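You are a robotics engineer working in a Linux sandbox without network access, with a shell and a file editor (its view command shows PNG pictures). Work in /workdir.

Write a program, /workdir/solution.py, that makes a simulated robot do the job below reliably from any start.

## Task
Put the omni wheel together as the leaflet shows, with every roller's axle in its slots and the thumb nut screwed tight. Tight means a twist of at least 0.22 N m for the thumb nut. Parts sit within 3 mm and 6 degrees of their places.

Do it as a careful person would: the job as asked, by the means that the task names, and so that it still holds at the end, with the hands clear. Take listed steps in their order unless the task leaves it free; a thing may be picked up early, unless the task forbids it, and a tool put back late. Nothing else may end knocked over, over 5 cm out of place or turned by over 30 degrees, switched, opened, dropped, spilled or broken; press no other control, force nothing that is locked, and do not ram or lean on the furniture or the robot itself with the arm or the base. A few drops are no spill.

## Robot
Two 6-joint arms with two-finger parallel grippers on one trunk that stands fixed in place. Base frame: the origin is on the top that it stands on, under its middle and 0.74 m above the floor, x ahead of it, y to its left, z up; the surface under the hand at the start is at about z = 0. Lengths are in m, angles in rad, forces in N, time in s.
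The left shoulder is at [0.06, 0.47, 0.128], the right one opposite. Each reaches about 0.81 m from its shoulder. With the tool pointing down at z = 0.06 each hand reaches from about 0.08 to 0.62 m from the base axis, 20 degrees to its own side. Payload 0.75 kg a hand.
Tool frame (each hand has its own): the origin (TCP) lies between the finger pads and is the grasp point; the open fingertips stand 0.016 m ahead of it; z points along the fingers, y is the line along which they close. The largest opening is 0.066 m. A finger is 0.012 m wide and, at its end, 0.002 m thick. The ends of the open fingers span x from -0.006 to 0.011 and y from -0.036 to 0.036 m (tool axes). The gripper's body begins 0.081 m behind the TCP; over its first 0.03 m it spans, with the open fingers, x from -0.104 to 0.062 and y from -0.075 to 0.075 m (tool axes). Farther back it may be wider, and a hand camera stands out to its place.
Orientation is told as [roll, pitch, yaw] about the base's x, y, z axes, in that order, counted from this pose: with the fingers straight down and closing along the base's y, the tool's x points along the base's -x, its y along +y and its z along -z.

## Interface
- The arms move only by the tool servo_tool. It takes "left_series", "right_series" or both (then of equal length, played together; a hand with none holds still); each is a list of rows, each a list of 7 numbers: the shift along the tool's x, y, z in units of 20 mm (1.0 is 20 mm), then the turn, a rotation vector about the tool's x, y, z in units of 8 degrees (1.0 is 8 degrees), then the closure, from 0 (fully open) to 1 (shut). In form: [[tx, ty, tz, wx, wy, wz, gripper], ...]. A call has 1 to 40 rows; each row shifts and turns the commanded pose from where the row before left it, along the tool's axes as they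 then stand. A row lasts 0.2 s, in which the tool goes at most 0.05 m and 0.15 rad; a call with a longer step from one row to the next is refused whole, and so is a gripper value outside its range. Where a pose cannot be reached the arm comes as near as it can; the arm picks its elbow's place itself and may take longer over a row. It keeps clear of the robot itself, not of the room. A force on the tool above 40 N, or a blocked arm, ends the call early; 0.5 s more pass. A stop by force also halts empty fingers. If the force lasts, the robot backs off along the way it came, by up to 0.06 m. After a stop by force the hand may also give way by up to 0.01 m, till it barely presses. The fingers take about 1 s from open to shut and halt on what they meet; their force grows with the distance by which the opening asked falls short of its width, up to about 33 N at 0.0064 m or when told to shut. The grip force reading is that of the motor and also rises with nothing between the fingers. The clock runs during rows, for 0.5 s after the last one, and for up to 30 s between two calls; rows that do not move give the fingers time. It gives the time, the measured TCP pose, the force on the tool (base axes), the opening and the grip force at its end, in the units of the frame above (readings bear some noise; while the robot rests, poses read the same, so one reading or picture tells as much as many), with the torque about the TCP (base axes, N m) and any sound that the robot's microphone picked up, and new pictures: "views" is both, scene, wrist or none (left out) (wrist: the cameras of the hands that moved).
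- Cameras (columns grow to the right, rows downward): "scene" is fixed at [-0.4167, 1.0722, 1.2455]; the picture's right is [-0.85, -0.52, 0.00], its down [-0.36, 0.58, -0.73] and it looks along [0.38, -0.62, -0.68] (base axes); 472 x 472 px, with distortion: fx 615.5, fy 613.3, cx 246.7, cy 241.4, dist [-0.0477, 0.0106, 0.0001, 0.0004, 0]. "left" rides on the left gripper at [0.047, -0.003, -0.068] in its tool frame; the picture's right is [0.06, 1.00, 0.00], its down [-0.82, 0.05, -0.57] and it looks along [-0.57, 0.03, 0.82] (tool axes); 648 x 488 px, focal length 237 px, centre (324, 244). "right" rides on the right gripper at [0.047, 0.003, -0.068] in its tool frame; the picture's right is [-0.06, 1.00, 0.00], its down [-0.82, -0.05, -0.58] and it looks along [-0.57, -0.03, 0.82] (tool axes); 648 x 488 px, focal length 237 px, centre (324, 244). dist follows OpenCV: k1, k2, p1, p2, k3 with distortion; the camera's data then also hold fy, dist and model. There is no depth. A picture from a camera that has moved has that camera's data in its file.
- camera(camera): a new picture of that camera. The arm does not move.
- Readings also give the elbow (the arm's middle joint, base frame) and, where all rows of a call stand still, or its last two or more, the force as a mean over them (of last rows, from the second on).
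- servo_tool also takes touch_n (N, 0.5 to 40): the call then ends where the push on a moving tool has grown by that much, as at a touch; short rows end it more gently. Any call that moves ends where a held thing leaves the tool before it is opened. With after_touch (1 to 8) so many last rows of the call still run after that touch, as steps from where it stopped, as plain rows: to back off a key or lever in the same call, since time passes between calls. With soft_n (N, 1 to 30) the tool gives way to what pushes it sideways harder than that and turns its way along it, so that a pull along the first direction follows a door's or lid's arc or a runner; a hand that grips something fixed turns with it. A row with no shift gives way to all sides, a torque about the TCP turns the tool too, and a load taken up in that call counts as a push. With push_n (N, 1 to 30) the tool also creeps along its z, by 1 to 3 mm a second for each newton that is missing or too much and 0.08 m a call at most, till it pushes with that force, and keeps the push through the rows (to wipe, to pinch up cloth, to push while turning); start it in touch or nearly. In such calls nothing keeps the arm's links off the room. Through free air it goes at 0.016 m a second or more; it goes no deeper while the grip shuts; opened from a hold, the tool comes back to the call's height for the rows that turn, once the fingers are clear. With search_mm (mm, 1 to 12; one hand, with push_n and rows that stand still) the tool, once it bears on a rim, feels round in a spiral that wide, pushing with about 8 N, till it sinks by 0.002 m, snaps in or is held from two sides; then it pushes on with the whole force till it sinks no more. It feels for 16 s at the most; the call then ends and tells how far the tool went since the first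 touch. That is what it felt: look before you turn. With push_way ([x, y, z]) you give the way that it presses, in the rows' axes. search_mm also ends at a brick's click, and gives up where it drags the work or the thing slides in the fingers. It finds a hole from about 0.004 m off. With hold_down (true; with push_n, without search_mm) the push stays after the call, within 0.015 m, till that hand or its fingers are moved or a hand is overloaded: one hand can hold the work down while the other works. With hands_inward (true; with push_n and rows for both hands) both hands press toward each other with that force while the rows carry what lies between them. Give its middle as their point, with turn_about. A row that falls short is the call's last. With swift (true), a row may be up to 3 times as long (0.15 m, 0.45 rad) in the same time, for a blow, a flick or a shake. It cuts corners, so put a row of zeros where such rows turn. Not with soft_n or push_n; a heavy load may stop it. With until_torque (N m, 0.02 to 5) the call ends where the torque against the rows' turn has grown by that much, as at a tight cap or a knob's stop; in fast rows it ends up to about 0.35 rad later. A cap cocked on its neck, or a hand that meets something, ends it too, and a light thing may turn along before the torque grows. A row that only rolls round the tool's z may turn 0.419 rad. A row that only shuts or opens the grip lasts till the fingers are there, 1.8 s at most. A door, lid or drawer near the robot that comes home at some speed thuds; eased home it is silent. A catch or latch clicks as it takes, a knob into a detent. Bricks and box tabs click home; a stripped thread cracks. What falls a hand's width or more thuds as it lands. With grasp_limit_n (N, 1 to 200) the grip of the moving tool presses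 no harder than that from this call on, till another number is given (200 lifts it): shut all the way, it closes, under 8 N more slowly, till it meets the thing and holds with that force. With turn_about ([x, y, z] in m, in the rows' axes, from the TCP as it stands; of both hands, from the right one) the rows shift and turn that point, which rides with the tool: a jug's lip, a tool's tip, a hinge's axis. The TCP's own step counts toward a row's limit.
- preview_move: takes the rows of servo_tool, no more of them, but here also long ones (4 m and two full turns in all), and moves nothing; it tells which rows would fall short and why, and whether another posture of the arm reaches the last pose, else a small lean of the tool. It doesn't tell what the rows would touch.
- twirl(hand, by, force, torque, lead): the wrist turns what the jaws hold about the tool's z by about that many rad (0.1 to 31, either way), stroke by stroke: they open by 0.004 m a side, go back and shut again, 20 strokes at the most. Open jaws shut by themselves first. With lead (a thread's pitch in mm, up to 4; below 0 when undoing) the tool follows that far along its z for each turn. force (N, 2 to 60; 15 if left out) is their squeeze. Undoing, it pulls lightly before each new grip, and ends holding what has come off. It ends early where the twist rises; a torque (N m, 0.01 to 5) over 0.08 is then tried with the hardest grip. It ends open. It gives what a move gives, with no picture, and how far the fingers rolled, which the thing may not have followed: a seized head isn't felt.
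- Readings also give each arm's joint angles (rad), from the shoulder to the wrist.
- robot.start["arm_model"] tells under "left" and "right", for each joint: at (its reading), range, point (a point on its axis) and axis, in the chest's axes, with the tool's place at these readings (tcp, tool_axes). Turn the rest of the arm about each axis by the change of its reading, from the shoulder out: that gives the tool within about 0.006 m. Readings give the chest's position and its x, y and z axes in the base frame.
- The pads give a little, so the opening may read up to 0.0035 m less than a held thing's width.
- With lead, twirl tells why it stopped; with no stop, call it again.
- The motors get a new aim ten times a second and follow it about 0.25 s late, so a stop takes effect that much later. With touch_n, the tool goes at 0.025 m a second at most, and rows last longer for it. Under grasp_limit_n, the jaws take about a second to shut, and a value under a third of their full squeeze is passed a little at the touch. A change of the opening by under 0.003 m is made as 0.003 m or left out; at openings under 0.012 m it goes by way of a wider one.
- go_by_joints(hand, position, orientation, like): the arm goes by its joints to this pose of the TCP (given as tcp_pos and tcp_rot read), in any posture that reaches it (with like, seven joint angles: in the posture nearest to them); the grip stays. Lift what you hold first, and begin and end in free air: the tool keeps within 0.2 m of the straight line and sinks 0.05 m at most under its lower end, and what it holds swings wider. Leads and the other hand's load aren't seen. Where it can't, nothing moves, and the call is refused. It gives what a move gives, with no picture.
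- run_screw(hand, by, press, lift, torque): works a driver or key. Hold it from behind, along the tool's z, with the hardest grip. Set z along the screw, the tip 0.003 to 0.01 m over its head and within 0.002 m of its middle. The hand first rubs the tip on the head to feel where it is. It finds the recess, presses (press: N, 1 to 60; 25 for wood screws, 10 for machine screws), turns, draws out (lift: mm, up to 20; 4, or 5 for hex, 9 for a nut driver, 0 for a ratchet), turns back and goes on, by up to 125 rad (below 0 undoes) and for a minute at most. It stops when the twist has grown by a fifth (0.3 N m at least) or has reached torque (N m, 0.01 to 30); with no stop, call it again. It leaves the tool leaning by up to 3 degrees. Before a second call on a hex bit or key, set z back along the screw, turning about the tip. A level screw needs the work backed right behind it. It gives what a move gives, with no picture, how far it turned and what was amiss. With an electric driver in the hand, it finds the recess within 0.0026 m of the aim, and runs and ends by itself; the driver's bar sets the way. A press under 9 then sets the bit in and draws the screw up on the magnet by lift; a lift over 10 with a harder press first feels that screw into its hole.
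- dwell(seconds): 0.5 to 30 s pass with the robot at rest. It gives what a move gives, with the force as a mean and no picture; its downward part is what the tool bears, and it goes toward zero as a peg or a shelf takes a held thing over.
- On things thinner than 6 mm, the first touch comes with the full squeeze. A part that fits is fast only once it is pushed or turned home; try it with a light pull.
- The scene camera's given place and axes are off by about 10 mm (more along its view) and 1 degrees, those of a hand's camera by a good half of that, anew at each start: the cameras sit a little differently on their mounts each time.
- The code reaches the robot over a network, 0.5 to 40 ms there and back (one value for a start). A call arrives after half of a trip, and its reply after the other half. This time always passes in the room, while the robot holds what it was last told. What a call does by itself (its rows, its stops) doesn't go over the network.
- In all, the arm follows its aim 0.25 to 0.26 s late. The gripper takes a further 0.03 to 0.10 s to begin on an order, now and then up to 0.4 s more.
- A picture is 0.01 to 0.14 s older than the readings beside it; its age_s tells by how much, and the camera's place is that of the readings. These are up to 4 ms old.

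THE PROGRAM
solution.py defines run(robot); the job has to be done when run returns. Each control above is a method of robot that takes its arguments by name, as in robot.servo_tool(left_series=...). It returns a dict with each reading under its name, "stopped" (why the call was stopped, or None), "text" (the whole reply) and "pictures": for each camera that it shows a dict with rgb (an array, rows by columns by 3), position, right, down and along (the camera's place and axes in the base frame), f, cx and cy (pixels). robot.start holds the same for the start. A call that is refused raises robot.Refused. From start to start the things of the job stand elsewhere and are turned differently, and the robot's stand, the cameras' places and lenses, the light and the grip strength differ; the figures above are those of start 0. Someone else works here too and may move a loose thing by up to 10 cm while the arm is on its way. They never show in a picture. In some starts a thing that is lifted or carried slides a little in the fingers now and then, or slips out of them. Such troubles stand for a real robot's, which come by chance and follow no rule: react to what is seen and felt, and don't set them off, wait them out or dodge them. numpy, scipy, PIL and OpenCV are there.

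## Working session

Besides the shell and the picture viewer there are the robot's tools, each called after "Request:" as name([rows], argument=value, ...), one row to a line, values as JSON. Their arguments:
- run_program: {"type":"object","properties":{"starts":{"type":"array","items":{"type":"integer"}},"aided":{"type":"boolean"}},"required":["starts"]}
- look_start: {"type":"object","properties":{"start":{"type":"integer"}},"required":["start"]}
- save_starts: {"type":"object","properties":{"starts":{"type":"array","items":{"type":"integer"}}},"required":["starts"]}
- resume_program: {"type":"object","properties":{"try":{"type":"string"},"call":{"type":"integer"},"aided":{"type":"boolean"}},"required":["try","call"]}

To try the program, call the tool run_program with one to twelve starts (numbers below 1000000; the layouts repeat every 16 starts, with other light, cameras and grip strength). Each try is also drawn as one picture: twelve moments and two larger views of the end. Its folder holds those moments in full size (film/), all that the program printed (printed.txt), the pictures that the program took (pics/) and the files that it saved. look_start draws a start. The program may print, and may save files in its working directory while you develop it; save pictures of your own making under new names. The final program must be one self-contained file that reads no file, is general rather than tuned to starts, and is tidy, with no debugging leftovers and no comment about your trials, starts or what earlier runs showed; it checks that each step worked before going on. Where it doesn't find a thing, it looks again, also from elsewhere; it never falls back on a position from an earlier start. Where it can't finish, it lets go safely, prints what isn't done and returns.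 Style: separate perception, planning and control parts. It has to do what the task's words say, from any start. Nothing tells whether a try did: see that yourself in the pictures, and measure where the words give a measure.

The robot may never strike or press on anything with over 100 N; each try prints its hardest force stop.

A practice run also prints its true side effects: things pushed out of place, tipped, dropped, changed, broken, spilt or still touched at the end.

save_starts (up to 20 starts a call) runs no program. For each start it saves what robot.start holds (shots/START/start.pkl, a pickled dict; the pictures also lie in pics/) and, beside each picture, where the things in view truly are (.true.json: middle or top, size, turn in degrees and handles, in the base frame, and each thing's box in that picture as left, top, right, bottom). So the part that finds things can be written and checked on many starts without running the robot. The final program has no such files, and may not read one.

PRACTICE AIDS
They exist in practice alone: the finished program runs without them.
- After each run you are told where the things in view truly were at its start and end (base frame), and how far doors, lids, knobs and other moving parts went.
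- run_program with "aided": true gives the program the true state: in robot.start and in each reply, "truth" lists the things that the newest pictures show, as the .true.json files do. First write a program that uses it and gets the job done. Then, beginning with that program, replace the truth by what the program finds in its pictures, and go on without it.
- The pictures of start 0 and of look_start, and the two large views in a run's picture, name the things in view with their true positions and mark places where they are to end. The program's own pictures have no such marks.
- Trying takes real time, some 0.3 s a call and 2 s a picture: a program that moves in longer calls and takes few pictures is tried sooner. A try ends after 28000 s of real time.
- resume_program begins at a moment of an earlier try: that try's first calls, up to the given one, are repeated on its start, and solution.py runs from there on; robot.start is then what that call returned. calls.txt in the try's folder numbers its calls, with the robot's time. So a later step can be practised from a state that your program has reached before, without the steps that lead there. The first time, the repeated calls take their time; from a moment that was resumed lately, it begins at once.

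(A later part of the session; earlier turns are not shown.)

```bash
cd /workdir; cat src/d_world.py
```

```text
# ======================================================================================
# Perception: what all the pictures add up to
# ======================================================================================

STARS = ("hub", "blue", "black")
MAST = ((0, 0, 50, 75), (-5, 0, 32, 900))                    # the robot's own, as pillars
FLAT = np.array([0.06, 0.06, 0.1, 10.0, 10.0, 10.0])        # spread of a star's fit around a rough guess


class Eye:
    """A hand's camera, and the errors between the joint angles read and the hand's true pose."""

    SPREAD = np.r_[np.array([1.2, 1.2, 1.2, 2.5, 2.5, 2.5]) * DEG,      # joint offsets
                   np.array([0.05, 0.1, 0.4]) * DEG,                    # give of three joints for each N m
                   np.array([0.25, 0.25, 0.25]) * DEG, 1.5, 0.7, 1.5]   # seat of the fingers on the wrist

    def __init__(self, arm, picture):
        self.shoulder = arm.shoulder
        axes = Rotation.from_matrix(np.c_[picture["right"], picture["down"], picture["along"]]).as_matrix()
        self.mount = inverse(tool_pose(arm.shoulder, arm.joints)) @ pose_of(axes, 1000 * picture["position"])
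        self.errors = np.zeros(len(self.SPREAD))
        self.table_tint = np.zeros(2, np.float32)

    def offsets(self, joints, errors):
        return errors[:6] + gravity_load(joints) * np.array([0, errors[6], errors[7], 0, errors[8], 0])

    def tool(self, joints, errors=None):
        """The fingers' true pose at these readings."""
        errors = self.errors if errors is None else errors
        return tool_pose(self.shoulder, joints + self.offsets(joints, errors)) @ twisted(errors[9:])

    def pose(self, joints, errors=None):
        return self.tool(joints, errors) @ self.mount

    def joints(self, tool):
        """The readings at which the fingers truly have this pose."""
        true = joints_for(self.shoulder, tool @ inverse(twisted(self.errors[9:])))
        return true - self.offsets(true - self.errors[:6], self.errors)


class Calibration:
    """A Kalman filter over both arms' errors and the places of the stars, which stand level."""

    FLOOR = np.array([0.06 * DEG] * 3 + [0.2] * 3) ** 2
    UNKNOWN = np.array([60.0, 60.0, 0.5]) ** 2

    def __init__(self, eyes):
        self.eyes, self.size = eyes, len(Eye.SPREAD)
        self.places = np.zeros((len(STARS), 3))
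        self.covariance = np.diag(np.r_[np.tile(Eye.SPREAD ** 2, len(eyes)), np.tile(self.UNKNOWN, len(STARS))])

    def place_rows(self, name):
        return len(self.eyes) * self.size + 3 * STARS.index(name) + np.arange(3)

    def loosen(self, name, variance):
        rows = self.place_rows(name)
        self.covariance[rows, rows] += variance

    def restart(self, name, pose):
        self.places[STARS.index(name)] = *pose[:2, 3], heading(pose[:, 0])
        self.loosen(name, self.UNKNOWN)

    def pose(self, name, base):
        x, y, yaw = self.places[STARS.index(name)]
        return shift(x, y, base) @ turn(2, yaw)

    def update(self, view, name, base, found):
        """Takes in a star's fit. Returns False, changing nothing, if it disagrees with what is known."""
        used = np.r_[self.eyes.index(view.eye) * self.size + np.arange(self.size), self.place_rows(name)]
        before = np.r_[np.concatenate([eye.errors for eye in self.eyes]), self.places.ravel()]

        def miss(values):
            star = shift(*values[-3:-1], base) @ turn(2, values[-1])
            return twist_between(found.pose, inverse(view.eye.pose(view.joints, values[:-3])) @ star)

        noise = np.linalg.inv(found.certainty + np.diag(1 / (10 * FLAT) ** 2)) + np.diag(self.FLOOR)
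        state = before
        for _ in range(2):
            here = miss(state[used])
            rows = np.zeros((6, len(before)))
            rows[:, used] = np.array([miss(state[used] + 1e-5 * step) - here for step in np.eye(len(used))]).T / 1e-5
            surprise = rows @ (state - before) - here
            inverse_spread = np.linalg.inv(rows @ self.covariance @ rows.T + noise)
            gain = self.covariance @ rows.T @ inverse_spread
            state = before + gain @ surprise
        if surprise @ inverse_spread @ surprise > 30:
            return False
        self.covariance = self.covariance - gain @ rows @ self.covariance
        self.covariance = (self.covariance + self.covariance.T) / 2
        for k, eye in enumerate(self.eyes):
            eye.errors = state[k * self.size:(k + 1) * self.size]
        self.places = state[len(self.eyes) * self.size:].reshape(-1, 3)
        return True


@dataclass
class Load:
    """A part in a hand, with its pose in the tool's axes."""
    name: str
    pose: np.ndarray


class World:
    """What is known of the table: the leaflet, the loose parts and the wheel as it grows."""

    def __init__(self, eyes):
        self.calibration = Calibration(eyes)
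        self.leaflet = None
        self.nut = None
        self.rollers = []                   # sites of the loose ones
        self.holder_seats = []
        self.placed = set()                 # stars whose place is known
        self.stack = ["hub"]                # what is on the wheel, from the bottom
        self.filled = {"hub": set(), "blue": set()}

    # ---- the wheel

    @property
    def top(self):
        return [name for name in self.stack if name in STARS][-1]

    def base(self, name):
        return ON_HUB[name][2, 3] if name in self.stack else 0.0

    def pose(self, name):
        return self.nut if name == "nut" else self.calibration.pose(name, self.base(name))

    def hub_under(self, top_pose):
        return top_pose @ inverse(ON_HUB[self.top])

    @property
    def wheel(self):
        """The hub's pose, if it is known."""
        return self.hub_under(self.pose(self.top)) if self.top in self.placed else None

    def wheel_parts(self, hub, but=None):
        """Shapes and poses of what is on a hub."""
        parts = [(SHAPES[name], hub @ ON_HUB[name]) for name in self.stack if name != but]
        return parts + [(SHAPES["roller"], hub @ ON_HUB[name] @ seat(name, pocket) @ LYING)
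                        for name, pockets in self.filled.items() for pocket in pockets if (name, pocket) != but]

    def due(self):
        """The part that goes on next, or None."""
        if len(self.filled.get(self.top, range(5))) < 5:
            return "roller"
        return next((name for name in ON_HUB if name not in self.stack), None)

    def touched(self, name):
        self.calibration.loosen(name, np.array([3.0, 3.0, 4 * DEG]) ** 2)

    def add_plate(self, name):
        pose = self.wheel @ ON_HUB[name]
        self.placed.discard(self.top)
        self.stack.append(name)
        self.calibration.restart(name, pose)
        self.placed.add(name)

    def take(self, name, pose):
        """Notes that a part has left the table."""
        if name == "roller":
            del self.rollers[np.argmin([apart(site, pose) for site in self.rollers])]
        elif name == "nut":
            self.nut = None
        else:
            self.placed.discard(self.top if name == "hub" else name)

    def lay(self, name, pose):
        """Notes that a part has been put on the table."""
        if name == "roller":
            self.rollers.append(site_of(pose))
        elif name == "nut":
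            self.nut = pose
        else:
            name, pose = (self.top, pose @ ON_HUB[self.top]) if name == "hub" else (name, pose)
            self.calibration.restart(name, pose)
            self.placed.add(name)

    def pillars(self, wheel, holders=True):
        """Upright cylinders (x, y, radius, height) round everything but the leaflet, with the wheel as given."""
        rows = [*MAST] + [(*site[:2, 3], 25, site[2, 3] + BARREL) for site in self.rollers]
        rows += [(*place, 38, 24) for place in self.holder_seats if holders]
        rows += [(*self.pose(name)[:2, 3], RIM + 2, HEIGHT[name]) for name in self.placed - {self.top}]
        if self.nut is not None:
            rows.append((*self.nut[:2, 3], NUT_RADIUS, self.nut[2, 3] + NUT_TOP))
        if wheel is not None:
            rows += [(*wheel[:2, 3], RIM + 2, 30 if self.top == "hub" else 60), (*wheel[:2, 3], POST_RADIUS, STUD_TOP)]
        return np.array(rows, float)

    # ---- parts that are about where they should be

    def sight_star(self, view, name, load=None, stray=8.0):
        """A star's pose as this picture shows it, or None."""
        shape, guess = SHAPES[name], inverse(view.pose) @ self.pose(name)
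        in_hand = [(SHAPES[load.name], inverse(view.eye.mount) @ load.pose)] if load else []

        def cover(pose):
            return in_hand + (self.wheel_parts(self.hub_under(pose), but=name) if name in self.stack else [])

        turned = guess @ turn(2, np.array([0, -5, 5, -10, 10]) * DEG)
        start = view.search(shape, turned, view.shifts_around(guess, stray, stray), cover(guess))
        found = view.fit(shape, start, FLAT, cover(start))
        note("star", name, found)
        if found.support < 0.66 or found.count < 70:
            return None
        if not self.calibration.update(view, name, self.base(name), found):
            self.calibration.loosen(name, np.array([10.0, 10.0, 10 * DEG]) ** 2)
            note("moved", name)
            if not self.calibration.update(view, name, self.base(name), found):
                note("rejected", name)
                return None
        return view.pose @ found.pose

    def sight_roller(self, view, site, cover=(), stray=12.0, swings=(0, -8, 8, -16, 16)):
        """The site of a roller near the given one as this picture shows it, or None."""
        camera = inverse(view.pose)
        cover = [(shape, camera @ pose) for shape, pose in cover]
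        turned = camera @ site @ turn(2, np.array(swings) * DEG) @ LYING
        start = view.search(SHAPES["roller"], turned, view.shifts_around(turned[0], stray, stray), cover)
        found = view.fit(SHAPES["roller"], start, [0.12, 0.12, 0.01, 8, 8, 8], cover)
        note("roller", "", found)
        if found.support < 0.6 or found.count < 25 or orange_share(view, found.pose, cover) < 0.6:
            return None
        return site_of(view.pose @ found.pose)

    def sight_nut(self, view, pose, stray=12.0):
        turned = inverse(view.pose) @ pose @ turn(2, np.array([0, 10, 20]) * DEG)
        start = view.search(SHAPES["nut"], turned, view.shifts_around(turned[0], stray, stray))
        found = view.fit(SHAPES["nut"], start, [0.03, 0.03, 0.2, 10, 10, 10])
        note("nut", "", found)
        return view.pose @ found.pose if found.support > 0.68 and found.count > 35 else None

    def sight_load(self, view, load):
        """The pose in the tool's axes of a part in the hand, or None."""
        shape, camera = SHAPES[load.name], inverse(view.eye.mount)
        pivot = shift(2, 0, 9)
        swung = camera @ pivot @ turn(1, np.array([0, -5, 5, -11, 11, -18, 18]) * DEG) @ inverse(pivot) @ load.pose
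        if load.name in STARS:
            swung = np.concatenate([swung[:3] @ turn(2, angle * DEG) for angle in (0, -5, 5)] + [swung[3:]])
        start = view.search(shape, swung, view.shifts_around(swung[0], 5, 5))
        found = view.fit(shape, start, [0.1, 0.1, 0.01 if load.name == "roller" else 0.1, 5, 5, 5])
        note("load", load.name, found)
        return view.eye.mount @ found.pose if found.support > 0.6 and found.count > 25 else None

    # ---- parts that may be anywhere

    def masked_out(self, view, wheel=False):
        """1 where the picture shows the leaflet or, if asked, the wheel."""
        mask = view.outline_mask(carry(self.leaflet, [
            (x, y, z) for x, z in ((-6, 0), (LEAFLET_DEPTH / 2, LEAFLET_HEIGHT), (LEAFLET_DEPTH, 0))
            for y in (-LEAFLET_HALF - 6, LEAFLET_HALF + 6)]))
        if wheel and self.top in self.placed:
            height = self.base(self.top) + HEIGHT[self.top]
            mask = np.maximum(mask, view.outline_mask(carry(self.wheel, prism(polygon(RIM + 4, 15), 0, height))))
        return mask

    def locate_star(self, views, name):
        shape, base, best, best_support = SHAPES[name], self.base(name), None, 0.74
        angles = np.arange(8) * STEP / 8 if name == "blue" else np.array([0, -6, 6]) * DEG
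        for view in views:
            for guess in propose(view, name, base, self.masked_out(view))[:3]:
                turned = inverse(view.pose) @ guess @ turn(2, angles)
                start = view.search(shape, turned, view.shifts_around(turned[0], 12, 20))
                cover = self.wheel_parts(self.hub_under(start), but=name) if name in self.stack[1:] else []
                found = view.fit(shape, start, FLAT, cover)
                if found.support > best_support and found.count > 150:
                    best, best_support = view.pose @ found.pose, found.support
        self.placed.discard(name)
        if best is not None:
            self.calibration.restart(name, best)
            if sum(self.sight_star(view, name, stray=35.0) is not None for view in views):
                self.placed.add(name)

    def count_rollers(self, views):
        """Which pockets of the wheel's top hold a roller."""
        def share(view, pocket):
            camera = inverse(view.pose)
            cover = [(SHAPES["hub"], camera @ self.wheel)]
            return orange_share(view, camera @ self.pose(self.top) @ seat(self.top, pocket) @ LYING, cover)

        steep = sorted(views, key=lambda view: apart(view.pose, self.wheel))[:4]
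        self.filled[self.top] = {k for k in range(5) if max(share(view, k) for view in steep) > 0.7}

    def locate_nut(self, views):
        self.nut, nearest = None, np.inf
        for view in views:
            for guess in propose(view, "nut", 0.0, self.masked_out(view, wheel=True))[:3]:
                pose = self.sight_nut(view, guess)
                if pose is None or any(apart(pose, self.pose(name)) < RIM for name in self.placed):
                    continue
                distance = np.linalg.norm(pose[:3, 3] - view.pose[:3, 3])
                if abs(pose[2, 3]) < 0.05 * distance and distance < nearest:
                    middle = view.point_at(view.pixels_of(carry(pose, [[0, 0, 9]]))[0], 9)
                    self.nut, nearest = shift(*middle[:2]) @ turn(2, heading(pose[:, 0])), distance

    def locate_rollers(self, views):
        spots = [(view, view.point_at(pixel, HOLDER_SEAT))
                 for view in views for pixel in orange_spots(view, self.masked_out(view, wheel=True))]
        self.rollers = []
        for view, point in sorted(spots, key=lambda spot: np.linalg.norm(spot[1] - spot[0].pose[:3, 3])):
            if all(apart(shift(*point), site) > 24 for site in self.rollers):
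                site = self.sight_roller(view, shift(*point), stray=4.0, swings=np.arange(0, 180, 15))
                if site is not None:
                    middle = view.point_at(view.pixels_of(site[None, :3, 3])[0], HOLDER_SEAT)
                    self.rollers.append(shift(*middle) @ turn(2, heading(site[:, 0])))
        self.holder_seats += [site[:2, 3] for site in self.rollers
                              if all(np.linalg.norm(site[:2, 3] - place) > 20 for place in self.holder_seats)]

    def survey(self, views, in_hand=()):
        """Finds all that is loose or on top of the wheel. Returns the names of what it misses."""
        stars = [name for name in STARS if (name == self.top or name not in self.stack) and name not in in_hand]
        if self.leaflet is None:
            self.leaflet = find_leaflet(views)
        for name in stars:
            self.locate_star(views, name)
        self.leaflet = find_leaflet(views)
        if self.top in self.placed and self.top in self.filled:
            self.count_rollers(views)
        self.locate_rollers(views)
        missing = [name for name in stars if name not in self.placed]
        if "nut" not in self.stack and "nut" not in in_hand:
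            self.locate_nut(views)
            missing += ["nut"] * (self.nut is None)
        needed = 10 - sum(map(len, self.filled.values())) - list(in_hand).count("roller")
        return missing + ["roller"] * (needed - len(self.rollers))
```

```bash
cd /workdir; cat src/e_planning.py src/f_control.py
```

```text
# ======================================================================================
# Planning
# ======================================================================================

PAD_MIDDLE = 2.0                   # where the finger pads lie along the tool's x
HOPELESS = 20.0                    # stands for the cost of what no arm can do
MIDDLE = shift(265.0, 0.0)         # both arms work well around here
OPENINGS = {"roller": 44.0, "hub": 40.0, "blue": 52.0, "black": 64.0, "nut": 56.0}
HEADROOM = {"roller": 40.0, "hub": 45.0, "blue": 80.0, "black": 55.0, "nut": 32.0}
BODY = np.array([*product(np.linspace(-104, 62, 6), np.linspace(-75, 75, 5), (-81, -111)),
                 *product((45, 70), (-25, 25), (-56, -75)), *prism(polygon(45, 6), -160, -230)])
FINGER = np.array([(x, y, z) for z, y, span in (
    (16, 1.4, (-2.5, 7.6)), (2, 7.7, (-7.5, 10.4)), (-12, 14, (-12.5, 13)),
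    (-25, 19.8, (-17.2, 15.7)), (-40, 29, (-23, 24)), (-58, 36, (-32, 26))) for x in np.linspace(*span, 3)])
OUTLINES = {"roller": prism(polygon(BARREL, 6), -AXLE_HALF, AXLE_HALF), "nut": prism(polygon(NUT_RADIUS, 6), 0, 14),
            **{name: np.vstack([prism(polygon(radius, 12), 0, 20) for radius in (RIM, 44, 22)]) for name in STARS}}


def grips(name):
    """Tool poses, in a part's own axes, in which it can be held, and how much each is disliked."""
    if name == "roller":
        tilts = np.array([0, -14, 14, -28, 28]) * DEG
        return inverse(LYING) @ turn(1, tilts) @ TOOL_DOWN @ shift(-PAD_MIDDLE, 0, -8), 1.2 * tilts ** 2
    spins = [15 * DEG] if name == "nut" else np.arange(4) * STEP / 4
    spins, tilts = np.array(list(product(spins, np.array([0, -10, 10, -20, 20]) * DEG))).T
    grasp = turn(2, spins) @ turn(1, tilts) @ TOOL_DOWN @ shift(-PAD_MIDDLE * (name != "nut"), 0, -FINGER_TIP)
    grasp[:, 2, 3] += {"hub": 60.0, "blue": BLUE_TOP, "black": BLACK_TOP, "nut": 1.5}[name] + 2 + 5 * np.abs(tilts)
    return grasp, 6 * tilts ** 2


def like_poses(name, pose, fitted):
    """Poses of a part that look the same as this one (a site, for a roller), and how much each is disliked."""
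    if name != "roller":
        count = 12 if name == "nut" else 5
        return pose @ turn(2, np.arange(count) * 2 * np.pi / count), np.zeros(count)
    leans = np.array([12, 20, 28] if fitted else [0, -12, 12, -24, 24]) * DEG
    leaning = pose @ turn(0, leans)
    return np.concatenate([leaning, leaning @ turn(2, np.pi)]) @ LYING, np.tile(0.8 * leans ** 2, 2)


def gap_to(points, pillars):
    """Least distance of each set of points (... x n x 3) from the pillars."""
    level = np.hypot(points[..., :1] - pillars[:, 0], points[..., 1:2] - pillars[:, 1]) - pillars[:, 2]
    return np.maximum(level, points[..., 2:] - pillars[:, 3]).min((-1, -2), initial=500.0)


@dataclass
class Transfer:
    """One arm's way to carry a part: its pose where it lies, where it goes, and the tool's pose on it."""
    name: str
    side: str
    source: np.ndarray
    target: np.ndarray
    grip: np.ndarray
    cost: float


class Planner:
    """Plans in the world as it is now, or as it would be with the wheel elsewhere."""

    def __init__(self, world, eyes, wheel=None):
        self.world, self.eyes = world, eyes
        self.wheel = world.wheel if wheel is None else wheel
        self.pillars = world.pillars(self.wheel)

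    # ---- room

    def gap_to_leaflet(self, points):
        faces = SHAPES["leaflet"].faces
        return (carry(inverse(self.world.leaflet), points) @ faces[:, :3].T + faces[:, 3]).max(-1).min(-1)

    def body_room(self, tools):
        points = carry(tools, BODY)
        return np.minimum.reduce([gap_to(points, self.pillars + [0, 0, 8, 0]),
                                  self.gap_to_leaflet(points), points[..., 2].min(-1)])

    def finger_room(self, tools, opening, pillars, load=None):
        held = [carry(load.pose, OUTLINES[load.name])] if load else []
        points = carry(tools, np.vstack([*on_both_fingers(FINGER, opening), *held]))
        return np.minimum(gap_to(points, pillars), self.gap_to_leaflet(points))

    def free_spots(self, name):
        """Places on the table, well apart, where a part has room; the best first."""
        pillars = self.world.pillars(None) if name == "hub" else self.pillars
        spots = np.array(list(product(np.arange(110, 420, 10.0), np.arange(-300, 301, 10.0), [0.0])))
        room = np.minimum(gap_to(spots[:, None], pillars), self.gap_to_leaflet(spots[:, None]) - 50)
        room -= RIM if name in STARS else 25
        chosen = []
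        for k in np.argsort(np.linalg.norm(spots - MIDDLE[:3, 3], axis=1) - 3 * np.minimum(room, 25)):
            if room[k] > 10 and len(chosen) < 30 and all(np.linalg.norm(spots[k] - other) > 28 for other in chosen):
                chosen.append(spots[k])
        return [shift(*spot[:2], BARREL * (name == "roller")) for spot in chosen]

    # ---- grasps

    def strain(self, side, tools, name, place):
        """How awkward these tool poses are for working on a part at a place; infinite if they won't do."""
        pillars = self.world.pillars(self.wheel, holders=name != "roller")
        pillars = pillars[np.hypot(*(pillars[:, :2] - place[:2, 3]).T) > pillars[:, 2] - 2]
        slack = joint_slack(self.eyes[side].joints(np.array([tools, shift(z=HEADROOM[name]) @ tools]))).min(0)
        cost, able = np.full(slack.shape, np.inf), slack > 0.03
        if able.any():
            body = self.body_room(tools[able])
            fingers = self.finger_room(tools[able], OPENINGS[name], pillars)
            awkward = 1.5 * np.exp(-slack[able] / 0.25) + 3 * np.exp(-body / 12) + 0.5 * np.exp(-fingers / 3)
            cost[able] = np.where((body > 5) & (fingers > 0), awkward, np.inf)
        return cost

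    def options(self, side, name, pose, fitted=False, grip=None):
        """Like poses of a part, and for each grip (rows) and pose: the cost of working there, the wrist's roll."""
        poses, dislike = like_poses(name, pose, fitted)
        tools = poses[None] @ (GRIPS[name][0] if grip is None else grip[None])[:, None]
        cost = self.strain(side, tools, name, pose) + dislike
        if fitted and name == "nut":
            cost[1:] = np.inf
        return poses, cost, np.nan_to_num(self.eyes[side].joints(tools)[..., 5])

    def ends(self, name, pose, fitted=False):
        return {side: self.options(side, name, pose, fitted) for side in SIDES}

    @staticmethod
    def join(name, source, target):
        """The least awkward transfer between two ends."""
        ways, (choices, dislike) = [], GRIPS[name]
        for side in SIDES:
            (sources, picking, roll_from), (targets, placing, roll_to) = source[side], target[side]
            cost = (picking[:, :, None] + placing[:, None] + dislike[:, None, None]
                    + 0.03 * np.abs(roll_from[:, :, None] - roll_to[:, None]))
            grip, first, second = np.unravel_index(cost.argmin(), cost.shape)
            ways.append(Transfer(name, side, sources[first], targets[second], choices[grip], min(cost.min(), HOPELESS)))
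        return min(ways, key=lambda way: way.cost)

    def fitting(self, name):
        """The transfer of a plate or the nut onto the wheel."""
        return self.join(name, self.ends(name, self.world.pose(name)), self.ends(name, self.wheel @ ON_HUB[name], True))

    def roller_shares(self):
        """Shares out the loose rollers among the empty pockets: (star, pocket, transfer) for each."""
        pockets = [(name, k) for name, filled in self.world.filled.items() for k in range(5) if k not in filled]
        if not pockets or not self.world.rollers:
            return []
        sources = [self.ends("roller", site) for site in self.world.rollers]
        targets = [self.ends("roller", self.wheel @ ON_HUB[name] @ seat(name, k), True) for name, k in pockets]
        ways = [[self.join("roller", source, target) for target in targets] for source in sources]
        costs = np.array([[way.cost for way in row] for row in ways]) * [1 + 0.2 * (name == self.world.top) for name, _ in pockets]
        later = [2 * HOPELESS * (name != self.world.top) for name, _ in pockets]
        return [(*pockets[p], ways[r][p]) for r, p in zip(*linear_sum_assignment(costs + later))]

    def relay(self, name, source, target):
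        """The transfer to a free spot from which a part can go on to its target."""
        first, last = self.ends(name, source), self.ends(name, target, True)
        legs = [(self.join(name, first, spot), self.join(name, spot, last))
                for spot in (self.ends(name, pose) for pose in self.free_spots(name))]
        legs = [pair for pair in legs if max(pair[0].cost, pair[1].cost) < HOPELESS]
        return min(legs, key=lambda pair: pair[0].cost + pair[1].cost)[0] if legs else None

    def outlook(self):
        """How awkward the rest of the job is."""
        total = sum(way.cost * (1 + 0.5 * (name == self.world.top)) for name, _, way in self.roller_shares())
        for name in ("blue", "black", "nut"):
            if name not in self.world.stack:
                placing = min(cost.min() for _, cost, _ in self.ends(name, self.wheel @ ON_HUB[name], True).values())
                total += min(self.fitting(name).cost, 2 + placing, HOPELESS) * (3 if name == "nut" else 1)
        return total

    def better_stand(self, gain):
        """The transfer of the wheel to where the rest of the job is easier by the given gain, or None."""
        stands = [shift(*spot[:2, 3]) @ turn(2, heading(self.wheel[:, 0]) + k * STEP / 4)
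                  for spot in self.free_spots("hub")[:8] + [self.wheel] for k in range(4)]
        here, least, best = self.ends("hub", self.wheel), self.outlook() - gain, None
        for stand in stands:
            there = Planner(self.world, self.eyes, stand)
            way = self.join("hub", here, there.ends("hub", stand))
            turned = way.target @ inverse(way.source) @ self.wheel
            if way.cost < HOPELESS and (cost := Planner(self.world, self.eyes, turned).outlook()) < least:
                least, best = cost, way
        return best

    def destination(self, side, joints, load, pose, fitted=False):
        """Of the poses like the given one, that to which this arm best takes what it holds, and its cost."""
        poses, cost, roll = self.options(side, load.name, pose, fitted, inverse(load.pose))
        cost = cost[0] + 0.03 * np.abs(roll[0] - joints[5])
        return poses[cost.argmin()], min(cost.min(), HOPELESS)

    # ---- ways

    def line(self, side, tools):
        """Joint angles along straight lines through these tool poses, or None if they leave the arm's reach."""
        way = [tools[0]]
        for start, end in zip(tools, tools[1:]):
            swing = Rotation.from_matrix(start[:3, :3].T @ end[:3, :3]).as_rotvec()
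            step = end[:3, 3] - start[:3, 3]
            for share in np.linspace(0, 1, 2 + int(np.linalg.norm(step) / 15 + np.linalg.norm(swing) / 0.15))[1:]:
                way.append(shift(*share * step) @ start @ twisted(np.r_[share * swing, 0, 0, 0]))
        joints = self.eyes[side].joints(np.array(way))
        return joints if joint_slack(joints).min() > -0.06 else None

    def rise(self, side, joints, level):
        """Joint angles up to a level, straight up or, near the end of the reach, drawing back."""
        tool = self.eyes[side].tool(joints)
        height = max(level - tool[2, 3], 0)
        back = unit(self.eyes[side].shoulder - tool[:3, 3]) * [1, 1, 0]
        ways = (self.line(side, [tool, shift(*height * (UP + share * back)) @ tool]) for share in (0, 0.5, 1))
        return next((way for way in ways if way is not None), None)

    def route(self, side, joints, goal, opening, load=None):
        """Joint angles along a way to a tool pose that keeps off everything, or None."""
        eye, best, least = self.eyes[side], None, np.inf
        if joint_slack(eye.joints(goal)) < -0.03:
            return None
        for level in (0, 100, 140, 190, 250):
            up, down = self.rise(side, joints, level), self.rise(side, eye.joints(goal), level)
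            if up is None or down is None:
                continue
            for detour in (0, -70, 70, -150):
                middle = eye.joints(shift(detour, 0, 0.2 * abs(detour)) @ eye.tool((up[-1] + down[-1]) / 2))
                if joint_slack(middle) < -0.06:
                    continue
                path = np.vstack([up[:-1], np.linspace(up[-1], middle, 14)[:-1],
                                  np.linspace(middle, down[-1], 14), down[-2::-1]])
                tools = eye.tool(path)
                room = np.minimum(self.body_room(tools), self.finger_room(tools, opening, self.pillars, load))
                gone = np.r_[0, np.cumsum(np.linalg.norm(np.diff(tools[:, :2, 3], axis=0), axis=1))]
                wanted = np.minimum(25, np.minimum(room[0] + gone / 2, room[-1] + (gone[-1] - gone) / 2))
                cost = np.linalg.norm(np.diff(tools[:, :3, 3], axis=0), axis=1).sum() + 60 * np.max(wanted - room)
                if cost < least and np.all(room > np.minimum(wanted - 6, 6)):
                    best, least = path, cost
        return best


GRIPS = {name: grips(name) for name in OPENINGS}
# ======================================================================================
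# Control
# ======================================================================================

FULL_OPENING = 66.0
MIRROR = {"left": np.array([-1, 1, 1, -1, 1, -1]), "right": np.ones(6)}


def tool_jacobian(shoulder, joints):
    """Twist of the tool for each joint's turn (6 x 6)."""
    nudged = tool_pose(shoulder, joints + 1e-5 * np.eye(6))
    return twist_between(tool_pose(shoulder, joints), nudged).T / 1e-5


def joint_sag(joints):
    """How far the command must lie from a joint to bear its load."""
    return (gravity_load(joints) * [0, -2.7, -3.3, -10, -3, 0] + [0, 0, 7.1, 0, 0, 0]) / 1000


def joint_drag(joints):
    """How far the command must lead a moving joint to overcome its friction."""
    return (np.abs(gravity_load(joints)) * [0, 1.8, 1.3, 3, 0, 0] + [2.0, 6.0, 1.3, 1.9, 3.0, 3.0]) / 1000


class Arm:
    """One arm with its gripper, driven in terms of the joint angles that it reads."""

    def __init__(self, robot, side):
        self.robot, self.side = robot, side
        start = robot.start
        self.shoulder = 1000 * (np.array(start["arm_model"][side]["point"][1]) + start["chest position"])
        self.closure = 0.0
        self.payload = 0.0
        self.read(start)
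        self.aim = self.joints

    def read(self, reply):
        """Takes the joint angles that agree best with both the joint and the tool readings."""
        side = self.side
        joints = np.delete(reply[side + "_joint angles"], 2) * MIRROR[side]
        axes = Rotation.from_euler("xyz", reply[side + "_tcp_rot"]).as_matrix()
        told = pose_of(axes, 1000 * np.array(reply[side + "_tcp_pos"])) @ TOOL_DOWN
        weight = 1 / np.array([8e-4] * 3 + [0.13] * 3)
        rows = tool_jacobian(self.shoulder, joints) * weight[:, None]
        miss = twist_between(tool_pose(self.shoulder, joints), told) * weight
        self.joints = joints + np.linalg.solve(rows.T @ rows + np.eye(6) / 5e-4 ** 2, rows.T @ miss)
        self.opening = 1000 * reply[side + "_gripper_width"]
        self.reply = reply

    def sag(self, joints):
        return joint_sag(joints) * (1 + self.payload * np.array([0, 0.7, 2.0, 0, 0, 0]))

    def anchor(self):
        """Gives the servo an absolute command for where the arm stands, so that its aim is known."""
        self.aim = self.joints + self.sag(self.joints)
        tool = tool_pose(self.shoulder, self.aim)
        angles = Rotation.from_matrix((tool @ TOOL_DOWN)[:3, :3]).as_euler("xyz")
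        try:
            self.read(self.robot.go_by_joints(hand=self.side, position=(tool[:3, 3] / 1000).tolist(),
                                              orientation=angles.tolist()))
        except self.robot.Refused:
            self.aim = self.joints

    def rows(self, aims):
        tools = tool_pose(self.shoulder, np.vstack([self.aim, aims]))
        steps = twist_between(tools[:-1], tools[1:])
        return np.c_[steps[:, 3:] / 20, steps[:, :3] / (8 * DEG), np.full(len(steps), self.closure)].tolist()

    def play(self, aims, **options):
        """Commands these joint angles, one a row. Returns why the robot stopped, or None."""
        for first in range(0, len(aims), 40):
            part = aims[first:first + 40]
            self.read(self.robot.servo_tool(**{self.side + "_series": self.rows(part)}, **options))
            self.aim = part[-1]
            text = self.reply["text"]
            stop = self.reply["stopped"] or (text if "out of reach" in text or "short" in text else None)
            if stop:
                self.anchor()
                return stop
        return None

    def follow(self, path, speed=150.0, **options):
        """Eases along a path of joint angles that starts at the present ones, leading the friction."""
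        tools = tool_pose(self.shoulder, path)
        steps = twist_between(tools[:-1], tools[1:])
        rows = np.maximum(np.linalg.norm(steps[:, 3:], axis=1) / (0.2 * speed),
                          np.linalg.norm(steps[:, :3], axis=1) / 0.11) + 1e-9
        clock = np.r_[0, np.cumsum(rows)]
        count = int(np.ceil(clock[-1] * 1.15)) + 4
        pace = np.minimum(np.minimum(np.arange(count), np.arange(count)[::-1]) + 1, max(4, count // 8))
        times = np.r_[0, np.cumsum(pace) / pace.sum()] * clock[-1]
        way = np.stack([np.interp(times, clock, joint) for joint in path.T], 1)
        lead = np.clip(np.diff(way, axis=0) / (np.diff(times) / clock[-1])[:, None] / 0.003, -1, 1)
        aims = way[1:] + self.sag(way[1:]) + joint_drag(way[1:]) * lead
        rest = aims[-1] - 0.6 * joint_drag(path[-1]) * lead[-1]
        return self.play(np.vstack([aims, aims[-1], aims[-1], rest]), **options)

    def settle(self, goal, gauge, tries=8):
        """Nudges waist, shoulder and elbow until each row of the gauge, applied to the tool's miss, is within 1."""
        rows = gauge @ tool_jacobian(self.shoulder, goal)[3:]
        drag, sag, stuck = joint_drag(goal), self.sag(goal), np.zeros(6)
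        for _ in range(tries):
            miss = rows @ (goal - self.joints)
            if np.abs(miss).max() < 1:
                break
            step = np.r_[np.linalg.solve(rows[:, :3].T @ rows[:, :3] + np.eye(3) / 0.004 ** 2, rows[:, :3].T @ miss), 0, 0, 0]
            way = np.sign(step) * (np.abs(rows * step).max(0) > 0.35)
            lead, before = self.aim - self.joints - sag, self.joints
            pushing = np.maximum(way * lead, 0.7 * drag) + np.maximum(np.abs(step), 0.0006) * (0.9 + 0.5 * stuck)
            lead = np.where(way != 0, way * np.minimum(pushing, 2 * drag + 0.004 + np.abs(step)),
                            np.clip(lead, -0.4 * drag, 0.4 * drag))
            if self.play(np.tile(self.joints + sag + lead, (2, 1))):
                return False
            stuck = (stuck + 1) * (way != 0) * (way * (self.joints - before) < 0.2 * np.abs(step))
        return bool(np.abs(rows @ (goal - self.joints)).max() < 1)

    def eased(self):
        """A command close to the last one that urges no joint on."""
        rest, drag = self.joints + self.sag(self.joints), joint_drag(self.joints)
        return rest + np.clip(self.aim - rest, -0.3 * drag, 0.3 * drag)

    def grip(self, opening, **options):
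        self.closure = float(np.clip(1 - opening / FULL_OPENING, 0, 1))
        self.play(np.tile(self.aim, (2, 1)), **options)

    def picture(self):
        self.play(self.eased()[None], views="wrist")
        return self.reply["pictures"][self.side]
```

```bash
cd /workdir; cat src/g_task.py; cat tools/build.sh tools/dev.py tools/p_main.py tools/p_nut.py
```

```text
class Hand:
    """An arm with its camera and what it holds, driven in terms of the fingers' true pose."""

    def __init__(self, robot, side):
        self.side, self.arm = side, Arm(robot, side)
        self.eye = Eye(self.arm, robot.start["pictures"][side])
        self.load = None
        self.parked = False
        self.arm.anchor()

    @property
    def tool(self):
        return self.eye.tool(self.arm.joints)

    @property
    def held(self):
        return self.tool @ self.load.pose

    def look(self):
        picture = self.arm.picture()
        return View(picture, self.arm.joints, self.arm.opening, self.eye)

    def follow(self, path, speed):
        if path is None:
            raise Setback(f"the {self.side} arm has no way there")
        self.parked = False
        stop = self.arm.follow(path, speed)
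        if stop:
            raise Setback(f"the {self.side} arm was stopped: {stop}")

    def settle(self, tool, axes, tolerances, tries=8):
        """Brings the fingers to a pose, within a tolerance along each of the given axes."""
        gauge = (axes[:3, :3].T @ tool[:3, :3]) / np.array(tolerances, float)[:, None]
        return self.arm.settle(self.eye.joints(tool), gauge, tries)

    def holds(self, name):
        return WIDTHS[name][0] - 5 < self.arm.opening < WIDTHS[name][1] + 1.5


# ======================================================================================
# The job
# ======================================================================================

WIDTHS = {"roller": (27, 28), "hub": (15.5, 16), "blue": (30, 30), "black": (42, 42), "nut": (32.8, 34)}
LOOKOUTS = ((280, 200, 310, 4), (150, 250, 300, 12), (280, 440, 280, 6))     # x, y, z, degrees; the last is the rest


def lookout(side, x, y, z, pitch):
    return shift(x, y if side == "left" else -y, z) @ turn(1, pitch * DEG) @ TOOL_DOWN


class Assembly:
    def __init__(self, robot):
        self.robot = robot
        self.hands = {side: Hand(robot, side) for side in SIDES}
        self.eyes = {side: hand.eye for side, hand in self.hands.items()}
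        self.world = World(list(self.eyes.values()))

    @property
    def planner(self):
        return Planner(self.world, self.eyes)

    # ---- moving

    def route_to(self, hand, tool):
        if self.world.leaflet is None:
            path = np.linspace(hand.arm.joints, hand.eye.joints(tool), 12)
        else:
            path = self.planner.route(hand.side, hand.arm.joints, tool, hand.arm.opening, hand.load)
        hand.follow(path, 160.0)

    def park(self, hand):
        if not hand.parked:
            self.route_to(hand, lookout(hand.side, *LOOKOUTS[-1]))
            hand.parked = True

    def travel(self, hand, tool):
        for other in self.hands.values():
            if other is not hand:
                self.park(other)
        self.route_to(hand, tool)

    def slide(self, hand, *tools, speed=50.0):
        hand.follow(self.planner.line(hand.side, [hand.tool, *tools]), speed)

    # ---- looking

    def survey(self):
        first, views = self.world.leaflet is None, {}
        for hand in sorted(self.hands.values(), key=lambda hand: abs(hand.tool[1, 3])):
            views[hand.side] = []
            if not hand.load:
                hand.arm.grip(FULL_OPENING)
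            for place in LOOKOUTS:
                self.route_to(hand, lookout(hand.side, *place))
                views[hand.side].append(hand.look())
            hand.parked = True
            if first:
                hand.eye.mount = find_mount(views[hand.side])
                hand.eye.table_tint = find_table_tint(views[hand.side])
        in_hand = [hand.load.name for hand in self.hands.values() if hand.load]
        return self.world.survey(views["left"] + views["right"], in_hand)

    def sight(self, hand, name, pose):
        """Where a picture shows a part that should have this pose on the table."""
        world, view = self.world, hand.look()
        if name == "roller":
            believed = site_of(pose)
            seen = world.sight_roller(view, believed, world.wheel_parts(world.wheel))
        elif name == "nut":
            believed = pose
            seen = world.sight_nut(view, pose)
        else:
            star = world.top if name == "hub" else name
            believed = world.pose(star)
            seen = world.sight_star(view, star, stray=12.0)
        if seen is None:
            raise Setback(f"the {name} is not where it was")
        return seen @ inverse(believed) @ pose

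    def check_load(self, hand, view):
        pose = self.world.sight_load(view, hand.load) if hand.holds(hand.load.name) else None
        if pose is None:
            raise Setback(f"the {hand.load.name} is not properly in the hand")
        hand.load.pose = pose

    def sight_wheel(self, hand, view, stray=8.0):
        pose = self.world.sight_star(view, self.world.top, hand.load, stray)
        if pose is None:
            raise Setback("the wheel is not where it was")
        return pose

    # ---- taking and leaving

    def pick(self, way):
        hand, name = self.hands[way.side], way.name
        hand.arm.closure = 1 - OPENINGS[name] / FULL_OPENING
        self.travel(hand, way.source @ way.grip @ shift(z=-32))
        source = self.sight(hand, name, way.source)
        goal = source @ way.grip
        self.slide(hand, goal @ shift(z=-16), goal, speed=35.0)
        hand.settle(goal, goal, (1.0, 0.8, 1.0), tries=5)
        note("pick", name, twist_between(goal, hand.tool))
        if np.linalg.norm(twist_between(goal, hand.tool)[3:]) > 3:
            raise Setback(f"the fingers do not get down to the {name}")
        hand.arm.grip(0.0)
        if not hand.holds(name):
            raise Setback(f"the fingers have missed the {name}")
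        held = inverse(hand.tool) @ source
        hand.load = Load(name, shift(y=-held[1, 3]) @ held if name == "roller" else held)
        self.world.take(name, source)
        self.slide(hand, shift(z=min(HEADROOM[name], 40)) @ hand.tool)
        return hand

    def release(self, hand, back=30.0):
        """Opens the fingers a little and draws them back."""
        name = hand.load.name
        hand.arm.play(hand.arm.eased()[None])
        hand.arm.grip(WIDTHS[name][1] + 9)
        hand.load = None
        self.slide(hand, hand.tool @ shift(z=-back), speed=40.0)

    def put_down(self, hand, pose):
        name = hand.load.name
        self.travel(hand, shift(z=25) @ pose @ inverse(hand.load.pose))
        if name != "hub":
            self.check_load(hand, hand.look())
        goal = pose @ inverse(hand.load.pose)
        self.slide(hand, shift(z=-1) @ goal, speed=30.0)
        hand.settle(shift(z=-1) @ goal, pose, (5, 5, 1.5), tries=3)
        lying = shift(*(hand.held[:2, 3] - pose[:2, 3])) @ pose
        self.release(hand)
        self.world.lay(name, lying)
        self.sight(hand, name, lying)

    # ---- rollers

    def roller_offset(self, view, star, pocket):
        """The site of a roller in a pocket, in the axes of its seat, or None."""
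        world, site = self.world, star @ seat(self.world.top, pocket)
        cover = world.wheel_parts(world.hub_under(star), but=(world.top, pocket))
        seen = world.sight_roller(view, site, cover, stray=8.0, swings=(0, -6, 6))
        return None if seen is None else inverse(site) @ seen

    def seat_roller(self, hand, pocket, target):
        """Dips the roller's one end into the pocket, moves that end up to the wall, then lowers the other."""
        world, top = self.world, self.world.top
        site = world.pose(top) @ seat(top, pocket)
        manner = inverse(site) @ target

        def tool(along, up, dip):
            return site @ shift(along, 0, up) @ turn(1, -dip * DEG) @ manner @ inverse(hand.load.pose)

        def offset():
            return (inverse(site) @ hand.held)[:3, 3]

        self.travel(hand, tool(0, 27, 8))
        for _ in range(4):
            view = hand.look()
            self.check_load(hand, view)
            site = self.sight_wheel(hand, view) @ seat(top, pocket)
            world.touched(top)
            self.slide(hand, tool(0, 21, 8), tool(0, 13, 8), speed=20.0)
            note("A0", offset())
            hand.settle(tool(0, 13, 8), site, (0.8, 0.6, 0.7))
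            watch(self, hand, "A", site, pocket)
            self.slide(hand, tool(-2.0, 13, 8), speed=10.0)
            note("B0", offset())
            hand.settle(tool(-2.0, 13, 8), site, (0.7, 0.7, 1.0), tries=4)
            watch(self, hand, "B", site, pocket)
            self.slide(hand, tool(-1.5, 9, 6.5), tool(-0.6, 5, 2), tool(-0.3, -0.5, 0), speed=12.0)
            note("D0", offset())
            hand.settle(tool(-0.3, -0.5, 0), site, (3, 3, 1.5), tries=3)
            watch(self, hand, "D", site, pocket)
            if offset()[2] < 2.5:
                break
            self.slide(hand, tool(0, 25, 8), speed=25.0)
        else:
            raise Setback("a roller does not go into its pocket")
        self.release(hand, back=40.0)
        view = hand.look()
        world.filled[top].add(pocket)
        star = self.sight_wheel(hand, view)
        seen = self.roller_offset(view, star, pocket)
        note("seated", None if seen is None else twist_between(np.eye(4), seen))
        if seen is None:
            raise Setback("a roller is not in its pocket")
        if abs(seen[2, 3]) > 2.0 or abs(seen[2, 0]) > 4 * DEG:
            world.filled[top].discard(pocket)
            world.rollers.append(star @ seat(top, pocket) @ seen)

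    # ---- plates

    def mount_plate(self, hand, target):
        world, name = self.world, hand.load.name
        manner = inverse(world.wheel) @ target
        clear = STUD_TOP + 12 - target[2, 3]

        def tool(up, spin=0.0):
            return shift(z=up) @ world.wheel @ manner @ turn(2, spin * DEG) @ inverse(hand.load.pose)

        def offset():
            return twist_between(world.wheel @ manner, hand.held)

        beside = [tool(clear) @ shift(y=y) for y in (-160, 160)]
        self.travel(hand, min(beside, key=lambda pose: self.planner.strain(hand.side, pose[None], "nut", pose)[0]))
        view = hand.look()
        self.check_load(hand, view)
        self.sight_wheel(hand, view)
        self.travel(hand, tool(clear))
        self.check_load(hand, hand.look())
        entry = POST_TOP + 2 - target[2, 3] - (BLACK_TOP if name == "black" else 0)
        for up, tolerances in ((clear - 8, (1, 1, 3)), (entry, (0.7, 0.7, 2)), (13.5, (1.5, 1.5, 1.5)), (-0.5, (3, 3, 1.5))):
            self.slide(hand, tool(up), speed=15.0)
            note("plate0", up, offset())
            hand.settle(tool(up), target, tolerances, tries=5)
            note("plate", up, offset())
            if offset()[5] > up + 3:
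                break
        self.check_load(hand, hand.look())
        note("plate end", offset())
        for spin in (1.5, -1.5, 3, -3):
            if not 2.5 < offset()[5] < 14:
                break
            self.slide(hand, tool(offset()[5] - 4, spin), speed=3.0)
            self.slide(hand, tool(-0.5, spin), speed=10.0)
            note("wiggle", spin, offset())
        if offset()[5] > 2.5:
            self.slide(hand, shift(z=clear - offset()[5]) @ hand.tool, speed=20.0)
            world.touched(world.top)
            raise Setback(f"the {name} plate does not go down")
        world.add_plate(name)
        self.release(hand, back=50.0)
        note("mounted", twist_between(world.pose(name), self.sight_wheel(hand, hand.look())))

    # ---- the order of work

    def next_transfer(self, name):
        """The next transfer, and whether it takes its part onto the wheel."""
        planner, world = self.planner, self.world
        if name == "roller":
            busy = [hand.side for hand in self.hands.values() if not hand.parked]
            shares = [(pocket, way) for star, pocket, way in planner.roller_shares() if star == world.top]
            pocket, way = min(shares, key=lambda share: share[1].cost + (share[1].side not in busy))
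            source, target = site_of(way.source), world.pose(world.top) @ seat(world.top, pocket)
        else:
            way, source, target = planner.fitting(name), world.pose(name), world.wheel @ ON_HUB[name]
        if way.cost < HOPELESS:
            return way, True
        way = planner.relay(name, source, target) or planner.better_stand(1.0)
        if way is None:
            raise Setback(f"no arm can bring the {name} to the wheel")
        return way, False

    def deliver(self, hand, planned):
        world, planner, name = self.world, self.planner, hand.load.name
        if name == "roller":
            places = {k: world.pose(world.top) @ seat(world.top, k) for k in set(range(5)) - world.filled[world.top]}
        else:
            places = {None: world.wheel @ ON_HUB[name]}
        ends = {key: planner.destination(hand.side, hand.arm.joints, hand.load, place, True) for key, place in places.items()}
        key = min(ends, key=lambda key: ends[key][1] + 3 * (apart(places[key], planned) > 20))
        target, cost = ends[key]
        if cost >= HOPELESS:
            self.set_aside(hand)
        elif name == "roller":
            self.seat_roller(hand, key, target)
        elif name == "nut":
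            self.screw_nut(hand, target)
        else:
            self.mount_plate(hand, target)

    def set_aside(self, hand):
        planner = self.planner
        ends = [planner.destination(hand.side, hand.arm.joints, hand.load, spot) for spot in planner.free_spots(hand.load.name)]
        self.put_down(hand, min(ends, key=lambda end: end[1])[0])

    def advance(self):
        name = self.world.due()
        for hand in self.hands.values():
            if hand.load:
                return self.deliver(hand, hand.held) if hand.load.name == name else self.set_aside(hand)
        way, onto_wheel = self.next_transfer(name)
        note("next", way.name, way.side, way.cost, onto_wheel)
        hand = self.pick(way)
        return self.deliver(hand, way.target) if onto_wheel else self.put_down(hand, way.target)

    def back_off(self):
        """Frees the hands from whatever they were doing."""
        for hand in self.hands.values():
            if hand.load and not hand.holds(hand.load.name):
                hand.load = None
            if not hand.load and hand.arm.closure > 0.9:
                hand.arm.grip(min(hand.arm.opening + 10, FULL_OPENING))
            if hand.tool[2, 3] < 100:
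                self.slide(hand, hand.tool @ shift(z=-30))

    def work(self):
        setbacks, surveyed = 0, False
        while self.world.due():
            try:
                if not surveyed:
                    self.back_off()
                    missing = self.survey()
                    if self.world.due() in missing or self.world.top in missing:
                        raise Setback(f"not found: {', '.join(missing)}")
                    surveyed = True
                    way = self.planner.better_stand(5.0) if not setbacks else None
                    if way:
                        self.put_down(self.pick(way), way.target)
                self.advance()
            except Setback as setback:
                note("SETBACK", setback)
                setbacks, surveyed = setbacks + 1, False
                if setbacks > MOST_SETBACKS:
                    raise
#!/bin/bash
cd /workdir; cat src/[a-g]_*.py tools/dev.py "$@" > solution.py; python3 -m py_compile solution.py


import pickle, time, traceback
np.set_printoptions(precision=1, suppress=True, linewidth=200)
class Recorder:
    def __init__(s, robot):
        s._r = robot; s.start = robot.start; s.Refused = robot.Refused; s.log = [('start', {}, s._slim(robot.start), 0)]; s.t0=time.time(); s.now=0
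    def _slim(s, r):
        r = dict(r); r['pictures'] = {k: {a: b for a, b in v.items() if a != 'rgb'} for k, v in r.get('pictures', {}).items()}; return r
    def __getattr__(s, name):
        f = getattr(s._r, name)
        def call(**kw):
            r = f(**kw); s.now=r.get('time_s',s.now); s.log.append((name, {k: (v if 'series' not in k else len(v)) for k, v in kw.items()}, s._slim(r), time.time()-s.t0)); return r
        return call
    def save(s): pickle.dump(s.log, open('log.pkl', 'wb'))
REC=None; NOTES=open('notes.txt','w')
def fmt(x):
    if isinstance(x,Fit): return '%.2f/%d'%(x.support,x.count)
    if isinstance(x,np.ndarray) and x.shape==(6,): return '%sdeg %s'%(x[:3]/DEG,x[3:])
    if isinstance(x,float): return '%.2f'%x
    return str(x)
def note(*a):
    line='%d %.0fs '%(len(REC.log)-1,REC.now)+' '.join(fmt(x) for x in a); NOTES.write(line+'\n'); NOTES.flush()
    if a[0] in ('SETBACK','END'): print(line[:200])
WATCH=True
def watch(job,hand,tag,site,pocket):
    off=(inverse(site)@hand.held)[:3,3]
    if not WATCH: return note(tag,off)
    w=job.world; v=hand.look(); held=w.sight_load(v,hand.load); cam=inverse(v.pose)
    guess=cam@site@inverse(seat(w.top,pocket)); cover=[(SHAPES['roller'],inverse(v.eye.mount)@hand.load.pose)]+w.wheel_parts(w.hub_under(guess),but=w.top)
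    f=v.fit(SHAPES[w.top],v.search(SHAPES[w.top],[guess],v.shifts_around(guess,4,4),cover),FLAT,cover); s=v.pose@f.pose@seat(w.top,pocket)
    if held is None: return note(tag,off,'load lost')
    r=site_of(hand.tool@held); r=r if r[:3,0]@s[:3,0]>0 else r@turn(2,np.pi)
    note(tag,off,'seen',twist_between(s,r),'hub moved',twist_between(site,s)[[2,3,4,5]]*[57.3,1,1,1],'slip',twist_between(hand.load.pose,held)[[0,1,3,4,5]]*[57.3,57.3,1,1,1],f)
def dev(robot, body):
    global REC
    REC=Recorder(robot)
    try: body(REC)
    except Exception: print(traceback.format_exc()[-900:])
    finally: note('END','real %.0f'%(time.time()-REC.t0)); REC.save()
MOST_SETBACKS=1
def run(robot):
    def body(robot):
        job=Assembly(robot); adv=job.advance; n=[0]
        def advance():
            n[0]+=1
            if n[0]>3: raise SystemError('enough')
            adv()
        job.advance=advance; job.work()
    dev(robot,body)
MOST_SETBACKS=4
def brief(r,side):
    L=r['text'].split('\n'); keep=[l for l in L if not l.startswith(('left_','right_','chest','time_s'))]
    return 'F',np.array(r[side+'_ft_force']),'T',r[side+'_ft_torque'],'roll',r[side+'_joint angles'][6],'w',r[side+'_gripper_width'],r['stopped'],' '.join(keep)[:420]
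def tr(r): return [(t['name'][:5],t['centre'][2],t['yaw'],t['tilt']) for t in r.get('truth',[]) if t['name'] in('thumb nut','wheel hub')]
def screw_nut(self,hand,target):
    world,arm=self.world,hand.arm; wheel=world.wheel; manner=inverse(wheel)@target; lift=STUD_TOP-POST_TOP
    tool=lambda up,spin=0: shift(z=up)@wheel@manner@turn(2,spin)@inverse(hand.load.pose)
    off=lambda: (inverse(wheel@ON_HUB['nut'])@hand.held)[:3,3]
    roll=hand.eye.joints(tool(0))[5]; manner=manner@turn(2,roll+2.5)
    self.travel(hand,tool(lift+8)); note('roll',arm.joints[5])
    v=hand.look(); self.check_load(hand,v); wheel=world.hub_under(self.sight_wheel(hand,v)); note('nut in hand',hand.load.pose[:3,3],slant(hand.held)/DEG)
    self.slide(hand,tool(lift+2),speed=10); hand.settle(tool(lift+2),wheel,(.5,.5,1)); note('over',off())
    self.slide(hand,tool(lift-4),speed=8); note('down',off(),*brief(arm.reply,hand.side))
    hand.look(); note(tr(arm.reply))
    S=hand.side+'_series'
    for k in range(3):
        arm.read(self.robot.servo_tool(**{S:[[0,0,0,0,0,1.0,1.0]]*11},push_n=4,views='wrist')); note('turn',off(),tr(arm.reply),*brief(arm.reply,hand.side))
    for k in range(7):
        arm.read(self.robot.twirl(hand=hand.side,by=12.0,lead=1.25,force=15,torque=0.3)); r=arm.reply; note('twirl',off(),*brief(r,hand.side))
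        arm.read(self.robot.servo_tool(**{S:[[0]*6+[max(0,1-arm.opening/66)]]},views='wrist')); note(tr(arm.reply))
        if k>1 and off()[2]<1: break
    raise SystemError('done')
Assembly.screw_nut=screw_nut
def run(robot):
    def body(robot):
        job=Assembly(robot); x=[t['centre'][0] for t in robot.start['truth'] if t['name']=='wheel hub'][0]
        if abs(x-.271)<.002 or abs(x-.317)<.002:
            job.world.due=lambda: next((n for n in ON_HUB if n not in job.world.stack),None)
        job.work()
    dev(robot,body)
```

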